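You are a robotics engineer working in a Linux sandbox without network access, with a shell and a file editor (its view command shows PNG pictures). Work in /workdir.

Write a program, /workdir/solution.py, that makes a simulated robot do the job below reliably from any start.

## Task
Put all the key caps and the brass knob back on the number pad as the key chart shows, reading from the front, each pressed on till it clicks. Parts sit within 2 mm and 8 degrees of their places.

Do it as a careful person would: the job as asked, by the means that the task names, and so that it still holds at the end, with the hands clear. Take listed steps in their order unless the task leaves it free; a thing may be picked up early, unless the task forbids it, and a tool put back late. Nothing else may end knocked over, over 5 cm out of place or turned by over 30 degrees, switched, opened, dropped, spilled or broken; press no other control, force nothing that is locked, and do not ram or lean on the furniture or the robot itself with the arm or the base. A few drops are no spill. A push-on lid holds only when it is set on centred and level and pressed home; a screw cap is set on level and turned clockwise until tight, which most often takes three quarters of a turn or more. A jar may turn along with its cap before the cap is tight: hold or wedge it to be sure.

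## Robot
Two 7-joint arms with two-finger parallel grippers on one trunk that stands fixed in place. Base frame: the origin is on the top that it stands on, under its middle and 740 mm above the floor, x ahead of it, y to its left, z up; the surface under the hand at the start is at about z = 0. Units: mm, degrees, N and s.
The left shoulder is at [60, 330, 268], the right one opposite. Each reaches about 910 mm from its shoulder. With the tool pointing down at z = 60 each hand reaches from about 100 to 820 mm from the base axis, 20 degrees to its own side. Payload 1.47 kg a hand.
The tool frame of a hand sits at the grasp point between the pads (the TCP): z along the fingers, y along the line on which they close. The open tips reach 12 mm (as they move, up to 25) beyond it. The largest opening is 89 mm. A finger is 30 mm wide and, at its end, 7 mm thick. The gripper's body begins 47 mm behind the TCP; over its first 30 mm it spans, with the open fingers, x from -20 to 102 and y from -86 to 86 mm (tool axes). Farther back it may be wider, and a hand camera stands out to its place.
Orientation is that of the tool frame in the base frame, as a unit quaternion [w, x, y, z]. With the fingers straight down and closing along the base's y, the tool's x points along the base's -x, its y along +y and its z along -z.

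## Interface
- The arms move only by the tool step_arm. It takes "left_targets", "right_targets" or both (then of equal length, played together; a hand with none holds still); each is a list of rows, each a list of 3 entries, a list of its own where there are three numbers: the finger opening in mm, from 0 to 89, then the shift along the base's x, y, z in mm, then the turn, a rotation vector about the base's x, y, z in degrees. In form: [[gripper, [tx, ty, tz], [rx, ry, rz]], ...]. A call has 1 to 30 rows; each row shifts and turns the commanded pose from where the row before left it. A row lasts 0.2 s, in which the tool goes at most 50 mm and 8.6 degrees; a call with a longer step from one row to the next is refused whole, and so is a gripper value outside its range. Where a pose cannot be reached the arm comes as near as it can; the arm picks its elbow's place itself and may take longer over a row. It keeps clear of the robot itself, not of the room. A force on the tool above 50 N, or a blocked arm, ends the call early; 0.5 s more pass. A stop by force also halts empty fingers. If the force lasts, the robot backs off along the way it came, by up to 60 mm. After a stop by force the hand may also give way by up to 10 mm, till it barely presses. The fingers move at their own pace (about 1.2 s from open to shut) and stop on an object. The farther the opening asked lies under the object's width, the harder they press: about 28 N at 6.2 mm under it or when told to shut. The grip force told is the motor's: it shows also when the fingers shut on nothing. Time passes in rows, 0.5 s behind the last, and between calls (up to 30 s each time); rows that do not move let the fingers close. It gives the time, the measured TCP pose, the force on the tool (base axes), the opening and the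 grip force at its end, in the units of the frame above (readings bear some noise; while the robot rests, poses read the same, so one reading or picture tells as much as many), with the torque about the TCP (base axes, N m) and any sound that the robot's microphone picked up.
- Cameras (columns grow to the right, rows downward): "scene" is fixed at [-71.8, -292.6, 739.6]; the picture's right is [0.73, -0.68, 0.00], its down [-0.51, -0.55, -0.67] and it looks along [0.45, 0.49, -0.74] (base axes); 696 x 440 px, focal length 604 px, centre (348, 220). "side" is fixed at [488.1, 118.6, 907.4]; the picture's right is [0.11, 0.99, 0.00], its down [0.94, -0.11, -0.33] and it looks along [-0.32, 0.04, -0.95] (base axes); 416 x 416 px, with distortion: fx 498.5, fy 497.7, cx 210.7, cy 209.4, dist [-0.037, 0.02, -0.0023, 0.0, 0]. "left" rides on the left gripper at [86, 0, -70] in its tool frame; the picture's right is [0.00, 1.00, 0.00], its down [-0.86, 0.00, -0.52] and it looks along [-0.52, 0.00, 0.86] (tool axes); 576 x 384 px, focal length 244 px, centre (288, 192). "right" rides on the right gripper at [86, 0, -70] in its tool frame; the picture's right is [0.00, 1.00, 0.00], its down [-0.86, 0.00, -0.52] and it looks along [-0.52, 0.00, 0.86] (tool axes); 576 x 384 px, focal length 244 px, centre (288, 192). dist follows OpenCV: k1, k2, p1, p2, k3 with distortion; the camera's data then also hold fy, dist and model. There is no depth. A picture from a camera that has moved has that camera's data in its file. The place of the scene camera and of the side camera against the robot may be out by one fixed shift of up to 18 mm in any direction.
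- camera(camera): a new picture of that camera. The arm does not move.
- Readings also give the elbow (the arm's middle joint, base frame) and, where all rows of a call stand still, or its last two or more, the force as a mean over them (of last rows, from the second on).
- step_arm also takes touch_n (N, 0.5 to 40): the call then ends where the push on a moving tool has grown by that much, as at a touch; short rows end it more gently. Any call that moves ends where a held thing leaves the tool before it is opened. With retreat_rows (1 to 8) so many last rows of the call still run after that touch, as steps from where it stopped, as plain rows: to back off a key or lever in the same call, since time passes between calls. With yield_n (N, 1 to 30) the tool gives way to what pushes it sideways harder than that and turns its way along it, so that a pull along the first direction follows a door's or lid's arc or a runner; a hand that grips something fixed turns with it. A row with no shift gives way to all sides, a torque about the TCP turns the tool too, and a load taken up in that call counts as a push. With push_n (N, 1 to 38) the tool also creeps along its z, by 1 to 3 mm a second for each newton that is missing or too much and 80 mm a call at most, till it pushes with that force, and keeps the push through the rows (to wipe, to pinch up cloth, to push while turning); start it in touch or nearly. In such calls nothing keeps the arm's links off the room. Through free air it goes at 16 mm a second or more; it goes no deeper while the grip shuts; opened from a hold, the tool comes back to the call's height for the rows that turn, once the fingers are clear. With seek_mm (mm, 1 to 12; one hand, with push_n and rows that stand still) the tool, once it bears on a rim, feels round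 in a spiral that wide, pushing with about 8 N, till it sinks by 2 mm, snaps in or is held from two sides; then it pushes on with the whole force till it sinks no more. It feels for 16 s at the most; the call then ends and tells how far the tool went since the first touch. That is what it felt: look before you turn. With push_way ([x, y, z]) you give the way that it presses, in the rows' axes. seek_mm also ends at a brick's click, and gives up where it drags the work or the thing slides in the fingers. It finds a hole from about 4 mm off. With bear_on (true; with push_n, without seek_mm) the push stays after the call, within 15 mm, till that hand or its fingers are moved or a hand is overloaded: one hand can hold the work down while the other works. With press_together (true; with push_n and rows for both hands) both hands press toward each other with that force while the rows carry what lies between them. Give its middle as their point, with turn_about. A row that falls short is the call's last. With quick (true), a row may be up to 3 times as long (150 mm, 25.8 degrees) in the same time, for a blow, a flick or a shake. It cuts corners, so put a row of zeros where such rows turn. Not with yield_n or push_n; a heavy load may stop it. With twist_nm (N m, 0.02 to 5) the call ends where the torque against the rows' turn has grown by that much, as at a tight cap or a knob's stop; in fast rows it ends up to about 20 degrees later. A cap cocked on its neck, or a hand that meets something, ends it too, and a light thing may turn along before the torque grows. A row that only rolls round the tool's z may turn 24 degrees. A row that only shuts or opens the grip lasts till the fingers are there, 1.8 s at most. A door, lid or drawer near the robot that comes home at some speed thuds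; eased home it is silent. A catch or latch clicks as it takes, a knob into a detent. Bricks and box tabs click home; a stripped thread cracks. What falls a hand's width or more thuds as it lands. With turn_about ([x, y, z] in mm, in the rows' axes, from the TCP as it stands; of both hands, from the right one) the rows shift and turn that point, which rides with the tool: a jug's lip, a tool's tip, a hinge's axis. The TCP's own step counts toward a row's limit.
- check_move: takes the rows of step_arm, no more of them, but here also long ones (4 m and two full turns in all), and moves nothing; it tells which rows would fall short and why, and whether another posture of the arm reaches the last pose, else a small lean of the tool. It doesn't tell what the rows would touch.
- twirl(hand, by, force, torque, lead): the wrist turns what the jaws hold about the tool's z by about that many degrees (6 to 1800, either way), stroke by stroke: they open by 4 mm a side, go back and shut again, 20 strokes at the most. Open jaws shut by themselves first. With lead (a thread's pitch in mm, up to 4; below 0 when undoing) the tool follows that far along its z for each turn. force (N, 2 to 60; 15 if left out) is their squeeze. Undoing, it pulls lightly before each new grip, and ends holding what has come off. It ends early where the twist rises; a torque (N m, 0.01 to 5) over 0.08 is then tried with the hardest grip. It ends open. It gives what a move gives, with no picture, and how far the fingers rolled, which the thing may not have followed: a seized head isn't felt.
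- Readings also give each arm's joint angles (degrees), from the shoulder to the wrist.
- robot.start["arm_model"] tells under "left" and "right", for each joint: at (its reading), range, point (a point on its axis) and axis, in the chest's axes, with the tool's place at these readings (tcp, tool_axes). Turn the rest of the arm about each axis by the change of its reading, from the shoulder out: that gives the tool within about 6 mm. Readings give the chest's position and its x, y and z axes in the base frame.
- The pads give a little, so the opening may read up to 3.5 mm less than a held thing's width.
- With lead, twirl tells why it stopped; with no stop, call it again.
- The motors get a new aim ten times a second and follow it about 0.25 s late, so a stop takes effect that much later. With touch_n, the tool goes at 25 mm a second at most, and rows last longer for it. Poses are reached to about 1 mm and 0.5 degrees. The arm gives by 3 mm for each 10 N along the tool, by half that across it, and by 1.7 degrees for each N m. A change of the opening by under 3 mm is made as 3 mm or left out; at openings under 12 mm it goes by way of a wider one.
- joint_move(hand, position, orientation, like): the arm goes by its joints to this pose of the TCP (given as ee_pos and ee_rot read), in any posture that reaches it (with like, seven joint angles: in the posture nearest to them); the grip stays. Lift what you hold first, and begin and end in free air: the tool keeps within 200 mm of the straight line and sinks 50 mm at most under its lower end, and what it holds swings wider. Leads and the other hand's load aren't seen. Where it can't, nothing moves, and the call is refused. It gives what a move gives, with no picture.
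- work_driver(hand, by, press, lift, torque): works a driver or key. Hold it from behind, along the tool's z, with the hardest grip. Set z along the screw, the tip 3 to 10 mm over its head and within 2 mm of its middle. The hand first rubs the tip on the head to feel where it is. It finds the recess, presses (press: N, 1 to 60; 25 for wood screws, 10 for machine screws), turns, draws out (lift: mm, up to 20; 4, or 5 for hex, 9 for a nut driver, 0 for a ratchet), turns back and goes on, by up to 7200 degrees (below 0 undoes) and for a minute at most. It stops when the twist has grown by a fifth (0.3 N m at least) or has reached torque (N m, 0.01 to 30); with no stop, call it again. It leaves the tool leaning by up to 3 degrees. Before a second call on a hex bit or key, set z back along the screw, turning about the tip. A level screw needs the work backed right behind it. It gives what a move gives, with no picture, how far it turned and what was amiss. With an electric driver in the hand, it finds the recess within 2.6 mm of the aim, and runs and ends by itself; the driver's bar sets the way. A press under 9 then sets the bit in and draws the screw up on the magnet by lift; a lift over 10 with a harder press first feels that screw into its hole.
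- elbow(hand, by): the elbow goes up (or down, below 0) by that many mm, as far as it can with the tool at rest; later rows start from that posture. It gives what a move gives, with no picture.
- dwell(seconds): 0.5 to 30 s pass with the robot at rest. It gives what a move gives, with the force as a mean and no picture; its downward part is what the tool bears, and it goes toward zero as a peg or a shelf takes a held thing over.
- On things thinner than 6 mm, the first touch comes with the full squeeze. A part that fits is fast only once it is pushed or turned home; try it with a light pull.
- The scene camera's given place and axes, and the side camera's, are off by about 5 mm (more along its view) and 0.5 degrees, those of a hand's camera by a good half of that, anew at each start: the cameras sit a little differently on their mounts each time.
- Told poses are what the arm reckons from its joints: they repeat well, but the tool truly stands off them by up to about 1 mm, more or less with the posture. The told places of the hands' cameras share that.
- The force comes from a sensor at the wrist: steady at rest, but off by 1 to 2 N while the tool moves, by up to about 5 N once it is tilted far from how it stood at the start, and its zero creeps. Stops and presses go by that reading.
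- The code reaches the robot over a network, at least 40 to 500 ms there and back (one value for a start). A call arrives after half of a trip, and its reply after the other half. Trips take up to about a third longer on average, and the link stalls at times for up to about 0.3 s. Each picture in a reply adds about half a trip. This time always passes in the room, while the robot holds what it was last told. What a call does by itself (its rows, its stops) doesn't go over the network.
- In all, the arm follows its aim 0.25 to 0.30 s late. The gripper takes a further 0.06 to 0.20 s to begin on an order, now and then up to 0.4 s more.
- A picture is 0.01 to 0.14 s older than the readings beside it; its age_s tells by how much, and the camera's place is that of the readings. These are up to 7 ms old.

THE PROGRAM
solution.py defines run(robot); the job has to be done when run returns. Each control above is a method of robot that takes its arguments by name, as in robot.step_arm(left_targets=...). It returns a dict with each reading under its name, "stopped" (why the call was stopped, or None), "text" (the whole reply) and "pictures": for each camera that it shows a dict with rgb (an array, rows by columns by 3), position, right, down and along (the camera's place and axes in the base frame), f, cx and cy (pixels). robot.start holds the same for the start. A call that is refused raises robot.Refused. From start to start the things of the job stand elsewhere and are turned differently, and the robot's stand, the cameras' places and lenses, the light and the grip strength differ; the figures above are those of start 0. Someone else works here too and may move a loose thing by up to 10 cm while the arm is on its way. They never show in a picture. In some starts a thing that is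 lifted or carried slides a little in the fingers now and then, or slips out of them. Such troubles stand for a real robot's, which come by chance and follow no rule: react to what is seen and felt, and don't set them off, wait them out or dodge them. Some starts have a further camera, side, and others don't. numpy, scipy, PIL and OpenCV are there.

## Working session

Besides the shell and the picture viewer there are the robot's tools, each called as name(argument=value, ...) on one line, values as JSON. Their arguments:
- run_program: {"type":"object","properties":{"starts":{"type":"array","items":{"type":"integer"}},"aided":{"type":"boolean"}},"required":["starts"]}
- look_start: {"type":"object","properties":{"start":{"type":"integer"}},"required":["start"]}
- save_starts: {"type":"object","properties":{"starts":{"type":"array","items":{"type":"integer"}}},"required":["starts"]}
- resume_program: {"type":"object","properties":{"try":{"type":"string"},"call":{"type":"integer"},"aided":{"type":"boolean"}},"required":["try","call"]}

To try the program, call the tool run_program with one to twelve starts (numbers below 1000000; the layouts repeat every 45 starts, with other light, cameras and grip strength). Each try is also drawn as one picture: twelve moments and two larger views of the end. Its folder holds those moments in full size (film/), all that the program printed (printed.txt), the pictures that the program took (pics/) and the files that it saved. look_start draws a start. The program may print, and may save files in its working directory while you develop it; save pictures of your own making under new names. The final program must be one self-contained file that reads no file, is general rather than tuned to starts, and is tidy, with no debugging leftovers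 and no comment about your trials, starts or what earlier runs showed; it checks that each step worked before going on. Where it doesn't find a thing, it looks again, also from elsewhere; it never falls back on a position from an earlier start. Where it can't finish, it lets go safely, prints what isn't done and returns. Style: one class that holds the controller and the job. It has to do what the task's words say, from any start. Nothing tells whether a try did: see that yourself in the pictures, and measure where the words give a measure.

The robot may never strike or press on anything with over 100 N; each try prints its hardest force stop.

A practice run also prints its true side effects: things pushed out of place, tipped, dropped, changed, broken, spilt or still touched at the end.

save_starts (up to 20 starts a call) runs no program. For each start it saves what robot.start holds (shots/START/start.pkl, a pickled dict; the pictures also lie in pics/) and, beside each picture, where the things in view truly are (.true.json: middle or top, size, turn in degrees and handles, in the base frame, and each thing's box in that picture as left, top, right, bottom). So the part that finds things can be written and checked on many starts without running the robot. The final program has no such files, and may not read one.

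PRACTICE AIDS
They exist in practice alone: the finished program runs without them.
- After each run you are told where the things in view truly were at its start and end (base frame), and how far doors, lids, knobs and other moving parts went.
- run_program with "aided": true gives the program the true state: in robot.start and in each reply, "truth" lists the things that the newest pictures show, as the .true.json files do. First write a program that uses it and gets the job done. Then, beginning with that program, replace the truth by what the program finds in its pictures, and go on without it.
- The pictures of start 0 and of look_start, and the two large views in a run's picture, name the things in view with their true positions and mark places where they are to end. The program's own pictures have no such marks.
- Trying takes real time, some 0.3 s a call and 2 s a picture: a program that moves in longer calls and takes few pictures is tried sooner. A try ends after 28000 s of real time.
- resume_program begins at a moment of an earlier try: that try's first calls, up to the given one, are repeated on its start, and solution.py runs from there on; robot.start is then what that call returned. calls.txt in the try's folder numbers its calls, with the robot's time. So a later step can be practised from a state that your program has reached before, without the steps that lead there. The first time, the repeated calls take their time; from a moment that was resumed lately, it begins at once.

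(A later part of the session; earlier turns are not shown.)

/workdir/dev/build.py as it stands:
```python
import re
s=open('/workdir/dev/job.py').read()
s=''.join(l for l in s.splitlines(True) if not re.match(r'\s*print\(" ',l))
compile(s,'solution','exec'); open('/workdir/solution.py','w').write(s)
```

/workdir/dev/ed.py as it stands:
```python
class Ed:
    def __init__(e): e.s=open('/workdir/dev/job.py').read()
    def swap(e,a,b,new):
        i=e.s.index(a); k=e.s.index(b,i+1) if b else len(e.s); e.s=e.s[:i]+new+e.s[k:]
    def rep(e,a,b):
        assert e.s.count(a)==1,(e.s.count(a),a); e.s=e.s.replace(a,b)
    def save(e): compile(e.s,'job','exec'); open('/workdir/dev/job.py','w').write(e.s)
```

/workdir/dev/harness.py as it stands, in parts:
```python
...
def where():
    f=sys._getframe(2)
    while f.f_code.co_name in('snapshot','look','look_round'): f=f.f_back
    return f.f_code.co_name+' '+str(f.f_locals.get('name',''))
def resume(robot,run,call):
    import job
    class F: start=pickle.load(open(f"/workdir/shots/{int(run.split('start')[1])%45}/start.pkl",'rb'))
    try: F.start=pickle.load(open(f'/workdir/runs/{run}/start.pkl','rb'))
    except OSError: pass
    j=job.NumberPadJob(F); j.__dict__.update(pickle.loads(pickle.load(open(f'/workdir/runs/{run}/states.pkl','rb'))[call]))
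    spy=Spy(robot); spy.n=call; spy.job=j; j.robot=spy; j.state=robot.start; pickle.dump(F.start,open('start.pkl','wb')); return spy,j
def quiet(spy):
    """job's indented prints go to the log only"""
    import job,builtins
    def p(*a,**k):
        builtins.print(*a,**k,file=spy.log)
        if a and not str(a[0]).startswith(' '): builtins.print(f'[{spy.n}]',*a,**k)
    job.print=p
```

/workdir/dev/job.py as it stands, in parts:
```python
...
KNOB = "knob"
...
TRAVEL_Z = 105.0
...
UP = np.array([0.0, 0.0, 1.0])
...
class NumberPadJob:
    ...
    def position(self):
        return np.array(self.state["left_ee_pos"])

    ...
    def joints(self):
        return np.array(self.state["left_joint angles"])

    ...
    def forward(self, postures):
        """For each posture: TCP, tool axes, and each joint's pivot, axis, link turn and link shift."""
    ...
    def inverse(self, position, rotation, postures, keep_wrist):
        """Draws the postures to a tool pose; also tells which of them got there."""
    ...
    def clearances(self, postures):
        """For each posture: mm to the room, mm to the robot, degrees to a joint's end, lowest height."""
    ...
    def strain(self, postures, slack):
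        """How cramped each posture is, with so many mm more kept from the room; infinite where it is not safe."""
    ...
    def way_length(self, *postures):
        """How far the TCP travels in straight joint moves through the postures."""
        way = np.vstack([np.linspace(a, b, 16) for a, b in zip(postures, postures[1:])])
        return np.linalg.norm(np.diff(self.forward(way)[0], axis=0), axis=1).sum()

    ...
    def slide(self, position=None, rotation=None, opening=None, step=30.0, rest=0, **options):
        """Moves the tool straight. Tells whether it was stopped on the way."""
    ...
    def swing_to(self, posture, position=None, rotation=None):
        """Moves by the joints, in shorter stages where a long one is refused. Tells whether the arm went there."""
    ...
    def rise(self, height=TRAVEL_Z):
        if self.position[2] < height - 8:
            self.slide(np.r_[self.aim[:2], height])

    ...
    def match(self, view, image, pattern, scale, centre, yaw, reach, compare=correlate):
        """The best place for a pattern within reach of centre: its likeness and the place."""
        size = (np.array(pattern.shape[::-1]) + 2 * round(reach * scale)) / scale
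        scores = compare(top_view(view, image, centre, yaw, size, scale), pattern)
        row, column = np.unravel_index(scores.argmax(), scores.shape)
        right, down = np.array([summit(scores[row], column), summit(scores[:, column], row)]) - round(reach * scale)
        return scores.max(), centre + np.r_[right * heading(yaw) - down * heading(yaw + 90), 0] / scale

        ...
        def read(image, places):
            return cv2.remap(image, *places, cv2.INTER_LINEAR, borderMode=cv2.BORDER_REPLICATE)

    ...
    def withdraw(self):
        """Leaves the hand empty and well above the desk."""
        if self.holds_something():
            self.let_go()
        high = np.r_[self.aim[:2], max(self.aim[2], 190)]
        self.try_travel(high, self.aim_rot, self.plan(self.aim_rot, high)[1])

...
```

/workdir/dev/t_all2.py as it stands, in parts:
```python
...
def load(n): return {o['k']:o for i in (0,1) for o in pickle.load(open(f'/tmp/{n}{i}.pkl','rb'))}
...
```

```bash
cd /workdir && cat dev/t_null.py && cat dev/harness.py && cat dev/driver.py && ls runs 2>/dev/null | tail -15; ls | head -30; sed -n 100,139p dev/job.py | cut -c1-130
```

```text
import re,glob,sys,pickle,numpy as np
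from job import *
np.set_printoptions(suppress=True,precision=0,linewidth=160)
A=[];L=[]
for d in sorted(glob.glob(f'/workdir/runs/{sys.argv[1]}*')):
    class F: start=pickle.load(open(d+'/start.pkl','rb'))
    j=NumberPadJob(F); st=pickle.load(open(d+'/states.pkl','rb')); j.__dict__.update(pickle.loads(st[max(st)])); prev=None
    for l in open(d+'/log.txt'):
        m=re.match(r'(\d+) (step_|joint) t (\S+) \[(.*?)\] F.* q \[(.*?)\].*cl \[(.*?)\]',l)
        if not m: continue
        p=np.array(m[4].split(','),float); q=np.array(m[5].split(),float); cl=np.array(m[6].split(),float)
        if m[2]=='step_' and prev and len(cl)==4 and len(prev[2])==4 and np.abs(q-prev[1])[:6].max()>3:
            t,R=(x[0] for x in j.forward(q[None])[:2]); qq,_=j.inverse(t,R,prev[1][None],False); pr=j.clearances(qq)[0][0]
            A.append((np.abs(qq[0]-q).max(),j.clearances(q[None])[0][0],pr,*(p-prev[0]),float(m[3])-prev[3])); L.append((d[-8:],m[1],prev[1],q))
        prev=p,q,cl,float(m[3])
A=np.array(A); print(len(A),np.percentile(A[:,0],[50,90,99,99.9]),np.percentile(A[:,1]-A[:,2],[0.1,1,10,50]))
up=(A[:,5]>15)&(np.abs(A[:,3:5]).max(1)<4); print('rise',up.sum(),(A[up,0]>15).sum(),'other',(~up).sum(),(A[~up,0]>15).sum())
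for i in np.argsort(A[:,1]-A[:,2])[:16]: print(*L[i],A[i])
print('low');
for i in np.argsort(A[:,1])[:8]: print(*L[i],A[i])
"""dev only: logs calls and keeps pictures"""
import numpy as np,pickle,time
np.set_printoptions(suppress=True,precision=2,linewidth=200)
KEEP='fallen aim aim_rot opening mount walls mats pad tint loose seated last_seen ahead tried'.split()
class Spy:
    def __init__(s,robot,verbose=False):
        s.r=robot; s.start=robot.start; s.Refused=robot.Refused; s.shots=[]; s.last=robot.start; s.job=None; s.log=open('log.txt','w'); s.tag=''; s.n=0; s.minroom=99; s.states={}
    def __getattr__(s,name):
        f=getattr(s.r,name)
        def call(**kw):
            if s.job: s.states[s.n]=pickle.dumps({k:v for k,v in s.job.__dict__.items() if k in KEEP})
            try: r=f(**kw)
            except s.Refused as e: print(s.n,'REFUSED',e,file=s.log); raise
            s.n+=1
            if s.n>2000 or s.last['t']>3000 or len(s.shots)>330: raise RuntimeError('watchdog')
            if name=='camera':
                j=s.job
                s.shots.append(dict(pic=r['pictures'][kw['camera']],truth=r.get('truth'),state={k:v for k,v in s.last.items() if k not in('pictures','truth','arm_model')},tag=s.tag or where(),seated=set(j.seated),mount=j.mount.copy(),pad=None if j.pad is None else j.pad.copy(),n=s.n))
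                print(s.n,'PICTURE',len(s.shots)-1,s.shots[-1]['tag'],file=s.log); return r
            if 'left_ee_pos' in r:
                s.last=r; q=np.array(r['left_joint angles'])
                extra=[x.replace('the force on the tool changed by as much as was asked','touch').split('; the commanded')[0][:160] for x in r['text'].split('\n') if not x.startswith(('left_','right_','chest','t:','left joints','right joints'))]
                cl=np.array(s.job.clearances(q[None])).ravel().astype(int) if s.job and len(s.job.walls)>1 else [99]
                s.minroom=min(s.minroom,cl[0])
                dq=int(np.abs(q-kw['like']).max()) if 'like' in kw else ''
                print(s.n,name[:5],'t',r['t'],r['left_ee_pos'],'F',r['left_wrist_force'],'op',r['left_opening'],r['left_grasp_force'],'q',q.astype(int),dq,'cl',cl,extra or '',file=s.log); s.log.flush()
                if 'leant' in r['text'] or 'blocked' in r['text']: print('!!',s.n,extra)
            return r
        return call
    def save(s):
        pickle.dump(s.shots,open('shots.pkl','wb')); pickle.dump(s.states,open('states.pkl','wb')); print('min room',s.minroom,'calls',s.n,'t',s.last['t'])

import sys
def where():
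    f=sys._getframe(2)
    while f.f_code.co_name in('snapshot','look','look_round'): f=f.f_back
    return f.f_code.co_name+' '+str(f.f_locals.get('name',''))
def resume(robot,run,call):
    import job
    class F: start=pickle.load(open(f"/workdir/shots/{int(run.split('start')[1])%45}/start.pkl",'rb'))
    try: F.start=pickle.load(open(f'/workdir/runs/{run}/start.pkl','rb'))
    except OSError: pass
    j=job.NumberPadJob(F); j.__dict__.update(pickle.loads(pickle.load(open(f'/workdir/runs/{run}/states.pkl','rb'))[call]))
    spy=Spy(robot); spy.n=call; spy.job=j; j.robot=spy; j.state=robot.start; pickle.dump(F.start,open('start.pkl','wb')); return spy,j
def quiet(spy):
    """job's indented prints go to the log only"""
    import job,builtins
    def p(*a,**k):
        builtins.print(*a,**k,file=spy.log)
        if a and not str(a[0]).startswith(' '): builtins.print(f'[{spy.n}]',*a,**k)
    job.print=p
import sys,pickle
sys.path.insert(0,'/workdir/dev')
from job import *
from harness import Spy,quiet
def run(robot):
    spy=Spy(robot); j=spy.job=NumberPadJob(spy); quiet(spy); pickle.dump(robot.start,open('start.pkl','wb'))
    try: j.run()
    finally: spy.save()
035_start1010
035_start1011
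036_start1003
037_start1012
037_start1013
037_start1014
037_start1015
037_start1016
037_start1017
037_start1018
037_start1019
037_start1020
037_start1021
037_start1022
037_start1023
dev
pics
runs
shots
solution.py
start0
# Most that each joint turns in a stage, in degrees.
STAGE_TURNS = np.array([30, 30, 30, 30, 30, 30, 45])

# The pad, its cradle and its switches as blocks: x and y on the pad, half length, half width, height.
PAD_BLOCKS = [(11, 0, 78, 58, 3), (11, 0, 67, 47, 19), (*SHAFT, 6, 6, 22), (*SHAFT, 3, 3, SHAFT_TOP)]
PAD_BLOCKS += [(11 + x, y, 15, 15, 13) for x in (-63, 63) for y in (-43, 43)]
PAD_BLOCKS += [(*seat, half, half, top) for seat in SEATS.values() for half, top in ((7, 25), (2.5, STEM_TOP))]

# Outline of the arm, stretched upward, from the shoulder: link, radius, centre line.
ARM_OUTLINE = [
    (0, 52, [(0, 0, -250), (0, 0, 0)]),
    (1, 56, [(0, 0, 0), (0, -65, 0), (0, -62, 130), (0, 0, 150)]),
    (2, 58, [(0, 0, 190), (52, -22, 293), (52, 20, 293)]),
    (3, 58, [(52, 77, 293), (-25, 64, 400), (-25, 0, 410), (-25, 0, 470)]),
    (4, 45, [(-25, 0, 470), (-25, 48, 560), (-25, 48, 636)]),
    (5, 43, [(-25, 40, 636), (-25, -28, 636), (-25, 0, 636), (-101, 0, 690)]),
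    (5, 42, [(-101, 0, 630), (-101, 0, 730)]),
]
# Outline of the hand in the tool frame: radius, centre; mirrored in y.
HAND_OUTLINE = [
    (19, (88, 0, -76)), (12, (60, 0, -97)), (22, (-40, 5, -94)), (36, (0, 22, -70)),
    (38, (0, 14, -120)), (16, (0, 52, -52)), (18, (0, 28, -15)), (8, (0, 8, 18)),
]
DOWN = np.diag([-1.0, 1.0, -1.0])
UP = np.array([0.0, 0.0, 1.0])
SQUARE = np.array([(1, 1), (-1, 1), (-1, -1), (1, -1)]) / 2
CUBE_TURNS = Rotation.create_group("O").as_matrix()

# To set a part on: the tool's turn against it, its offset along the fingers' width, and the tool's yaw at the pad.
Grip = namedtuple("Grip", "turn offset seat_yaw")
# To move a part however it lies: the tool's yaw, lean and place, the openings to and at the grip, the lean to let go.
Hold = namedtuple("Hold", "yaw lean position opening width last_lean")
# A part's shape: corners, faces' normals, edges with the two faces at each, surface points with their faces and shades.
Solid = namedtuple("Solid", "corners normals edges sides points faces shades matte")


class Setback(Exception):
    """A step did not work out."""
```

```bash
cd /workdir && grep -nE "^(69[0-9]|70[0-9]|71[0-2]) " runs/037_start1020/log.txt | cut -c1-190; sed -n 1112,1164p dev/job.py; cd dev && python t_null.py 037 | tail -9
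```

```text
849:690 joint t 945.8 [273.7, 95.0, 90.0] F [0.5, 0.1, -0.3] op 19.9 16.7 q [-11 -19  62 150  20  48   0] 0 cl [ 96 100  30  63] ['head pan, tilt: [11.7, 60.0]']
850:691 joint t 946.8 [279.2, 117.9, 96.3] F [0.4, -0.6, -0.8] op 19.9 17.0 q [-11 -28  59 154  29  49   3] 0 cl [104  88  26  70] ['head pan, tilt: [11.7, 60.0]']
851:692 joint t 947.8 [284.9, 135.9, 105.4] F [0.4, -0.3, -0.7] op 19.9 16.1 q [-10 -35  54 158  38  50   7] 1 cl [105  66  22  79] ['head pan, tilt: [11.7, 60.0]']
852:693 step_ t 948.6 [285.2, 135.4, 80.1] F [0.4, 0.0, 0.1] op 19.9 16.7 q [-12 -30  59 160  39  43   8]  cl [108  54  20  54] ['head pan, tilt: [11.7, 60.0]']
853:694 PICTURE 109 set_on knob
856:695 step_ t 950.2 [384.6, 100.6, 80.6] F [0.4, -0.1, -0.2] op 19.9 16.8 q [-62  -8  98 142  13  36  21]  cl [ 61 133  38  55] ['head pan, tilt: [11.7, 60.0]']
857:696 step_ t 951.6 [384.6, 101.0, 64.8] F [0.6, 0.0, -0.3] op 19.9 16.7 q [-71 -12 108 143  20  34  16]  cl [ 53 130  38  39] ['head pan, tilt: [11.7, 60.0]']
858:697 step_ t 957.1 [384.2, 100.9, 52.8] F [-0.1, 0.0, 1.4] op 19.9 16.6 q [-75 -14 113 143  25  33  13]  cl [ 47 122  38  27] ['head pan, tilt: [11.7, 60.0]', 'stopped in row 25 (left han
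860:698 step_ t 958.5 [384.2, 100.9, 52.8] F [0.5, -0.2, 0.0] op 26.0 0.0 q [-75 -14 113 143  25  33  13]  cl [ 47 122  38  26] ['head pan, tilt: [11.7, 60.0]']
861:699 step_ t 959.3 [384.1, 100.7, 75.6] F [0.7, 0.1, -0.4] op 26.0 0.2 q [-65  -9 101 143  16  35  19]  cl [ 59 131  37  49] ['head pan, tilt: [11.7, 60.0]']
862:700 step_ t 960.5 [358.4, 102.8, 75.9] F [0.8, -0.4, -0.2] op 0.0 22.3 q [-40  -9  79 147  16  35  21]  cl [ 82 116  33  49] ['head pan, tilt: [11.7, 60.0]']
863:701 PICTURE 110 skew_on_stem knob
865:702 step_ t 961.5 [383.0, 101.0, 76.6] F [0.7, -0.5, 0.4] op 0.0 23.1 q [-66  -7 102 143  12  35  22]  cl [ 60 132  37  50] ['head pan, tilt: [11.7, 60.0]']
866:703 step_ t 962.5 [383.6, 101.5, 64.9] F [0.7, 0.0, 0.1] op 0.0 22.8 q [-72 -10 108 143  18  34  18]  cl [ 54 130  37  39] ['head pan, tilt: [11.7, 60.0]']
867:704 step_ t 968.7 [383.6, 100.9, 61.6] F [-11.5, 6.5, 26.8] op 0.0 22.3 q [-74 -12 111 142  20  34  16]  cl [ 51 131  38  35] ['head pan, tilt: [11.7, 60.0]', 'heard: snap']
870:705 step_ t 970.1 [383.6, 101.0, 106.3] F [0.8, 0.2, -0.1] op 0.0 22.9 q [-69  11 104 142 -16  41  43]  cl [ -9 140  39  80] ['head pan, tilt: [11.7, 60.0]']
871:706 joint t 971.9 [366.9, 149.2, 91.2] F [0.7, 0.0, -0.1] op 0.0 22.9 q [-58   5  92 140 -15  52   3] 1 cl [ 15 144  40  65] ['head pan, tilt: [11.7, 60.0]']
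872:707 joint t 973.5 [352.7, 190.5, 101.4] F [0.5, -0.2, -0.1] op 0.0 22.7 q [-50  -1  83 138 -11  62 -39] 0 cl [ 48 151  42  76] ['head pan, tilt: [11.7, 60.0]']
873:708 joint t 975.0 [323.1, 275.4, 86.3] F [0.6, -0.3, 0.0] op 0.0 22.9 q [-41 -14  62 149   0  59 -78] 3 cl [ 80 117  31  60] ['head pan, tilt: [11.7, 60.0]']
874:709 joint t 976.6 [301.8, 333.1, 92.7] F [0.8, -0.3, -0.2] op 0.0 22.7 q [ -38  -29   47  160   14   55 -117] 2 cl [74 79 20 65] ['head pan, tilt: [11.7, 60.0]']
875:710 joint t 978.2 [293.3, 363.1, 105.3] F [0.9, -0.2, -0.2] op 0.0 22.5 q [ -33  -43   30  170   26   51 -156] 4 cl [33 44 10 79] ['head pan, tilt: [11.7, 60.0]']
876:711 PICTURE 111 examine plus
877:712 joint t 981.1 [288.2, 364.7, 104.9] F [0.9, -0.3, -0.1] op 0.0 22.3 q [ -42  -49   40  170   36   56 -124] 3 cl [28 28 10 79] ['head pan, tilt: [11.7, 60.0]']
    # ---------------------------------------------------------------- choosing a grip

    def height_of(self, name):
        return KNOB_HEIGHT if name == KNOB else CAP_HEIGHT

    def seat_of(self, name):
        return SHAFT if name == KNOB else SEATS[name]

    def top_in_grip(self, name, turned):
        """The top's length along the fingers' width, and its width between them."""
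        return TOPS[name][::-1] if turned % 180 else TOPS[name]

    def lowest_tips(self, name, spot, rotation, opening):
        """How low the middle between the fingertips can go at a spot before a finger meets anything but the part."""
        x, y, z = np.mgrid[-16:17:4, -3:15:3.5, -40:1:4].reshape(3, -1)
        finger = np.c_[x, y + opening / 2, z][(y < 8) | (z < -18)]
        fingers = np.vstack([finger, finger * (1, -1, 1)]) @ rotation.T
        return (self.relief(spot + fingers[:, :2], name) - fingers[:, 2]).max()

    def fingers_are_free(self, name, grip):
        _, place, yaw = self.loose[name]
        yaw, width = yaw + grip.turn, self.top_in_grip(name, grip.turn)[1]
        return self.lowest_tips(name, place[:2] + grip.offset * heading(yaw), facing(yaw), width + 10) < MAT_TOP + 3

    def pick_stops(self, place, yaw, grip):
        """The tool's orientation over a part's top, and where it goes: to arrive, to look, and down at the top."""
        rotation = facing(yaw + grip.turn)
        return rotation, *(place - rotation @ (grip.offset, 0, away) for away in (90, 70, 17))

    def pad_stops(self, name, yaw):
        """The tool's orientation at the pad, and where it goes: to arrive, to look, down at the seat, and to leave."""
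        outlook, seat = self.pad[:2] + 35 * heading(yaw), self.on_pad(self.seat_of(name), 0)[:2]
        return facing(yaw), np.r_[outlook, TRAVEL_Z], np.r_[outlook, 80], np.r_[seat, 55], np.r_[seat, TRAVEL_Z]

    def choose_grip(self, name):
        """The easiest grip to take an upright part and set it on with; None if all are cramped."""
        _, place, yaw = self.loose[name]
        best, choice = 4.0, None
        for turned in range(0, 360, 30 if name == KNOB else 90):
            grips = (Grip(turned, offset, None) for offset in (0, -5, 5))
            grip = next((grip for grip in grips if self.fingers_are_free(name, grip)), None)
            if grip is None:
                continue
            slack = max(0, self.top_in_grip(name, turned)[1] - 16) / 2
            cost, posture = self.plan(*self.pick_stops(place, yaw, grip), slack=slack)
            cost += abs(grip.offset) / 16 + slack / 20 + self.tried[name, turned]
            for seat_yaw in self.pad[3] + np.array([0, 180] if name == KNOB else [turned - 90]) if cost < best else []:
                total = cost + self.plan(*self.pad_stops(name, seat_yaw), slack=slack, after=posture)[0]
                if total < best:
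                    best, choice = total, grip._replace(seat_yaw=seat_yaw)
        print("  ", name, "grip", choice and choice[:2], round(best, 2))
        return choice

low
tart1020 705 [-74. -12. 111. 142.  20.  34.  16.] [-69.  11. 104. 142. -16.  41.  43.] [ 2. -8. -4.  0.  0. 45.  1.]
tart1017 234 [  43.   25.  -92.  157. -130.  -34.    5.] [  61.   35. -115.  153. -138.  -51.   10.] [ 4.  9.  8. -0. -0. 72.  2.]
tart1017 224 [  61.   35. -115.  153. -138.  -51.   11.] [  58.   32. -110.  154. -136.  -47.   10.] [  0.   9.   9.   0.   0. -20.   1.]
tart1017 226 [  58.   32. -110.  154. -136.  -47.   10.] [  47.   26.  -96.  156. -132.  -37.    6.] [  1.  12.  12.   1.   0. -42.   3.]
tart1017 230 [  47.   27.  -97.  156. -132.  -37.    6.] [  44.   26.  -93.  157. -131.  -35.    5.] [ 0. 13. 13. -0. -0. -9.  3.]
tart1022 76 [-54. -38.  52. 161.  38.  51. 117.] [-55. -34.  56. 162.  40.  46. 117.] [  0.  16.  16.   1.  -1. -19.   1.]
tart1022 86 [-64. -19.  67. 164.  38.  28. 119.] [-53. -37.  52. 161.  38.  51. 118.] [ 0. 16. 16. -0. -1. 72.  2.]
tart1017 611 [  81.   49. -108.  170.   64.   53.   96.] [  79.   47. -104.  170.   67.   50.   95.] [  0.  16.  16.   0.   0. -11.   3.]
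```

```bash
cd /workdir/dev && cp job.py job_v9.py && python - <<'E'
from ed import Ed
e=Ed()
e.rep('''    def rise(self, height=TRAVEL_Z):
        if self.position[2] < height - 8:
            self.slide(np.r_[self.aim[:2], height])
''','''    def rise(self, height=TRAVEL_Z):
        """Lifts the tool; for the last part by the joints where the elbow would else drift toward a wall."""
        if self.position[2] > height - 8:
            return
        top, rotation = np.r_[self.aim[:2], height], self.aim_rot
        seeds = self.joints + np.linspace(0, 20, 80)[:, None] * self.random.normal(size=(80, 7))
        postures, reached = self.inverse(top, rotation, seeds, keep_wrist=False)
        if self.clearances(postures[:4])[0].min() < 5 and self.aim[2] < height - 25:
            roomy = postures[reached & np.isfinite(self.strain(postures, 5))]
            if len(roomy):
                self.slide(self.aim + 18 * UP)
                self.swing_to(roomy[np.linalg.norm(roomy - self.joints, axis=1).argmin()], top, rotation)
        self.slide(top, rotation)
''')
e.save()
E
cat > t_rise.py <<'E'
import re,glob,sys,pickle,time,numpy as np
from job import *
np.set_printoptions(suppress=True,precision=0,linewidth=160)
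n=0
for d in sorted(glob.glob(f'/workdir/runs/{sys.argv[1]}*')):
    class F: start=pickle.load(open(d+'/start.pkl','rb'))
    j=NumberPadJob(F); st=pickle.load(open(d+'/states.pkl','rb')); j.__dict__.update(pickle.loads(st[max(st)])); prev=None
    for l in open(d+'/log.txt'):
        m=re.match(r'(\d+) (step_|joint) t (\S+) \[(.*?)\] F.* q \[(.*?)\].*cl \[(.*?)\]',l)
        if not m: continue
        p=np.array(m[4].split(','),float); q=np.array(m[5].split(),float); cl=np.array(m[6].split(),float)
        if m[2]=='step_' and prev and len(cl)==4 and p[2]-prev[0][2]>25 and np.abs(p-prev[0])[:2].max()<4:
            n+=1; q0=prev[1]+0.5*np.sign(prev[1])
            t,R=(x[0] for x in j.forward(q0[None])[:2]); top=t+(p[2]-prev[0][2])*UP
            t0=time.time()
            seeds=q0+np.linspace(0,20,80)[:,None]*j.random.normal(size=(80,7))
            P,ok=j.inverse(top,R,seeds,False); r=j.clearances(P[:4])[0]; dt=time.time()-t0
            if r.min()<5 or cl[0]<3:
                roomy=P[ok&np.isfinite(j.strain(P,5))]
                q1=j.inverse(t+18*UP,R,q0[None],False)[0][0]
                print(d[-12:],m[1],'room',prev[2][0],'->',cl[0],r,len(roomy),end=' ')
                if len(roomy):
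                    g=roomy[np.linalg.norm(roomy-q1,axis=1).argmin()]; way=np.linspace(q1,g,7); T=j.forward(way)[0]
                    print('dq',g-q1,'room',j.clearances(way)[0],'dev',np.linalg.norm((T-t)[:,:2],axis=1).max().round(),(T-t)[:,2])
                else: print()
        prev=p,q,cl
print(n,dt)
E
python t_rise.py 037; python t_rise.py 034; python t_rise.py 033
```

```text
37_start1020 705 room 51.0 -> -9.0 [74. 12. -4. 74.] 63 dq [ -8.  14.   7.  -1. -21.   5.  16.] room [60. 62. 60. 48. 37. 26. 14.] dev 4.0 [18. 21. 24. 28. 33. 39. 45.]
513 0.007086277008056641
470 0.007036685943603516
/033_start98 296 room 7.0 -> 8.0 [3. 3. 3. 3.] 0 
347 0.006860256195068359
```

```bash
cd /workdir/dev && python - <<'E'
from ed import Ed
e=Ed()
e.rep('''        if self.clearances(postures[:4])[0].min() < 5 and self.aim[2] < height - 25:
            roomy = postures[reached & np.isfinite(self.strain(postures, 5))]
            if len(roomy):
                self.slide(self.aim + 18 * UP)
                self.swing_to(roomy[np.linalg.norm(roomy - self.joints, axis=1).argmin()], top, rotation)
''','''        cost = np.where(reached, self.strain(postures, 0), np.inf) + np.abs(postures - self.joints).max(1) / 20
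        if self.clearances(postures[:8])[0].min() < 5 and cost.min() < 4 and self.aim[2] < height - 25:
            self.slide(self.aim + 18 * UP)
            self.swing_to(postures[cost.argmin()], top, rotation)
''')
e.save()
s=open('t_rise.py').read()
s=s.replace("P[:4]","P[:8]").replace("roomy=P[ok&np.isfinite(j.strain(P,5))]","cost=np.where(ok,j.strain(P,0),np.inf)+np.abs(P-q0).max(1)/20; roomy=P[cost<4]").replace("g=roomy[np.linalg.norm(roomy-q1,axis=1).argmin()]","g=P[cost.argmin()]")
open('t_rise.py','w').write(s)
E
python t_rise.py 037; python t_rise.py 034; python t_rise.py 033; python lint.py; cat drv_rec.py | head -30
```

```text
37_start1020 705 room 51.0 -> -9.0 [74. 12. -4. 74.  2. 64. 64. 62.] 64 dq [ 14. -27. -17.  -4.  32.  17. -24.] room [60. 58. 58. 59. 62. 67. 74.] dev 16.0 [18. 16. 17. 20. 26. 34. 45.]
513 0.007272243499755859
470 0.007330894470214844
/033_start98 296 room 7.0 -> 8.0 [3. 3. 3. 3. 3. 3. 3. 3.] 0 
347 0.007067203521728516
undefined attrs set() unused {'run'}
undefined set() unused {'run', 'PITCH'}
lines 1561 long [1001, 1109, 1255]
import sys,pickle
sys.path.insert(0,'/workdir/dev')
from job import *
from harness import Spy,quiet
def run(robot):
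    spy=Spy(robot); j=spy.job=NumberPadJob(spy); quiet(spy); pickle.dump(robot.start,open('start.pkl','wb'))
    rng=np.random.default_rng(int(abs(robot.start['left_ee_pos'][0])*10+robot.start['pictures']['left']['rgb'].sum()))
    def attempts(name):
        for k in range(7):
            if spy.last['t']>1500: return k
            try:
                if name in j.seated or not j.refit(name,True): return k
            except Setback as e: print(name,'!',e)
        return 7
    try:
        j.park_right_arm(); j.get_ready(); print('found',len(j.loose))
        names=[n for n in ORDER if n in j.loose]
        w=np.array([3 if n in ('zero','plus','enter',KNOB) else 1 for n in names])
        for name in rng.choice(names,len(names),False,w/w.sum()):
            name=str(name)
            if spy.last['t']>1000: break
            try:
                grip=name in j.loose and j.choose_grip(name)
                if not grip: continue
                j.grasp(name,grip); j.rise()
                rotation,above,*_=j.pad_stops(name,grip.seat_yaw)
                above=above+np.r_[rng.uniform(-30,30),rng.uniform(-50,50),0]-np.r_[35*heading(grip.seat_yaw),0]
                j.travel(above,rotation,j.plan(rotation,above)[1])
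                j.slide(above-UP*rng.choice([0,28])); j.slide(opening=j.state['left_opening']+8,rest=3)
                j.last_seen[name]=j.position
```

```bash
cd /workdir/dev && python - <<'E'
from ed import Ed
e=Ed()
e.rep('''        cost = np.where(reached, self.strain(postures, 0), np.inf) + np.abs(postures - self.joints).max(1) / 20
        if self.clearances(postures[:8])[0].min() < 5 and cost.min() < 4 and self.aim[2] < height - 25:
            self.slide(self.aim + 18 * UP)
            self.swing_to(postures[cost.argmin()], top, rotation)
''','''        roomy = postures[reached & np.isfinite(self.strain(postures, 8))]
        if self.clearances(postures[:8])[0].min() < 5 and len(roomy) and self.aim[2] < height - 25:
            self.slide(self.aim + 18 * UP)
            self.swing_to(min(roomy, key=lambda posture: self.way_length(self.joints, posture)), top, rotation)
''')
e.save()
s=open('t_rise.py').read()
s=s.replace("cost=np.where(ok,j.strain(P,0),np.inf)+np.abs(P-q0).max(1)/20; roomy=P[cost<4]","roomy=P[ok&np.isfinite(j.strain(P,8))]").replace("g=P[cost.argmin()]","g=min(roomy,key=lambda p:j.way_length(q1,p))")
open('t_rise.py','w').write(s)
E
python t_rise.py 037;  python lint.py
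cat > ../solution.py <<'E'
import sys,pickle
sys.path.insert(0,'/workdir/dev')
from job import *
from harness import *
def run(robot):
    spy,j=resume(robot,'037_start1020',704); quiet(spy)
    try:
        j.seated.add(KNOB); j.rise(); print(j.position,j.joints,j.clearances(j.joints[None])); j.withdraw()
    finally: spy.save()
E
```

```text
37_start1020 705 room 51.0 -> -9.0 [74. 12. -4. 74.  2. 64. 64. 62.] 62 dq [ 28.  -0. -29.  -1.  -1.   5.   1.] room [60. 62. 64. 67. 69. 71. 71.] dev 1.0 [18. 22. 27. 31. 36. 40. 45.]
513 0.007615566253662109
undefined attrs set() unused {'run'}
undefined set() unused {'PITCH', 'run'}
lines 1561 long [1001, 1109, 1255]
```

resume_program(try="037_start1020", call=704)

```text
start 1020: the program ran to its end; ended at 973 s after 4 calls; force stops 0; side effects: none; picture: runs/038_start1020/film.png
truly, at the start (base frame, mm): brass knob middle [254.0, -52.0, 12.0], turned 86.0 degrees; lock key cap middle [351.0, 340.0, 10.0], turned -115.0 degrees; divide key cap middle [323.0, -11.0, 10.0], turned -100.0 degrees; times key cap middle [404.0, 279.0, 10.0], turned -105.0 degrees; minus key cap middle [389.0, -16.0, 10.0], turned -89.0 degrees; seven key cap middle [319.0, -57.0, 10.0], turned 176.0 degrees; eight key cap middle [385.0, -62.0, 10.0], turned -4.0 degrees; nine key cap middle [434.0, 332.0, 10.0], turned -63.0 degrees; plus key cap middle [288.0, 357.0, 10.0], turned -105.0 degrees; four key cap middle [276.0, 313.0, 10.0], turned -99.0 degrees; five key cap middle [257.0, -6.0, 10.0], turned -84.0 degrees; six key cap middle [340.0, 296.0, 10.0], turned -93.0 degrees; one key cap middle [326.0, 35.0, 10.0], turned -86.0 degrees; two key cap middle [392.0, 234.0, 10.0], turned -113.0 degrees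; three key cap middle [406.0, 37.0, 10.0], turned 93.0 degrees; enter key cap middle [260.0, 40.0, 10.0], turned -94.0 degrees
truly, at the end (base frame, mm): brass knob middle [384.0, 101.0, 30.0], turned 171.0 degrees; lock key cap middle [361.0, 160.0, 31.0], turned -94.0 degrees; divide key cap middle [359.0, 141.0, 31.0], turned -93.0 degrees; times key cap middle [358.0, 122.0, 31.0], turned -94.0 degrees; minus key cap middle [357.0, 102.0, 31.0], turned -93.0 degrees; seven key cap middle [342.0, 161.0, 31.0], turned -93.0 degrees; eight key cap middle [340.0, 142.0, 31.0], turned -93.0 degrees; nine key cap middle [339.0, 123.0, 31.0], turned -94.0 degrees; plus key cap middle [288.0, 357.0, 10.0], turned -105.0 degrees; four key cap middle [322.0, 162.0, 31.0], turned -94.0 degrees; five key cap middle [321.0, 143.0, 31.0], turned -94.0 degrees; six key cap middle [320.0, 124.0, 31.0], turned -94.0 degrees; one key cap middle [303.0, 163.0, 31.0], turned -93.0 degrees; two key cap middle [302.0, 144.0, 31.0], turned -94.0 degrees; three key cap middle [301.0, 125.0, 31.0], turned -93.0 degrees; enter key cap middle [290.0, 107.0, 31.0], turned -93.0 degrees
[383.8 100.7 104.8] [-36.9  -7.9  72.4 142.   11.6  40.9  22.8] (array([71.7]), array([145.01]), array([39.]), array([79.24]))
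min room 57 calls 708 t 973.1
```

```bash
cd /workdir && python dev/lint.py && python dev/build.py && cp solution.py dev/solution_v10.py && wc -l solution.py && grep -n "print(" solution.py && grep -nE "open\(|pickle|truth|/workdir" solution.py; python -c "import ast;ast.parse(open('/workdir/solution.py').read())"
```

```text
undefined attrs set() unused {'run'}
undefined set() unused {'PITCH', 'run'}
lines 1561 long [1001, 1109, 1255]
1548 solution.py
1447:            print(f"{name}: {setback}")
1496:                        print(f"{name}: {setback}")
1522:                print(f"Once more, since {setback}")
1533:            print(f"Stopped, since {setback}")
1537:            print(f"The hand could not withdraw, since {setback}")
1540:            print("Not put back:", ", ".join(missing))
1542:            print("Clicked, but not seen in place:", ", ".join(sorted(doubtful)))
1544:            print("All the key caps and the knob are on the pad, and each has clicked.")
```

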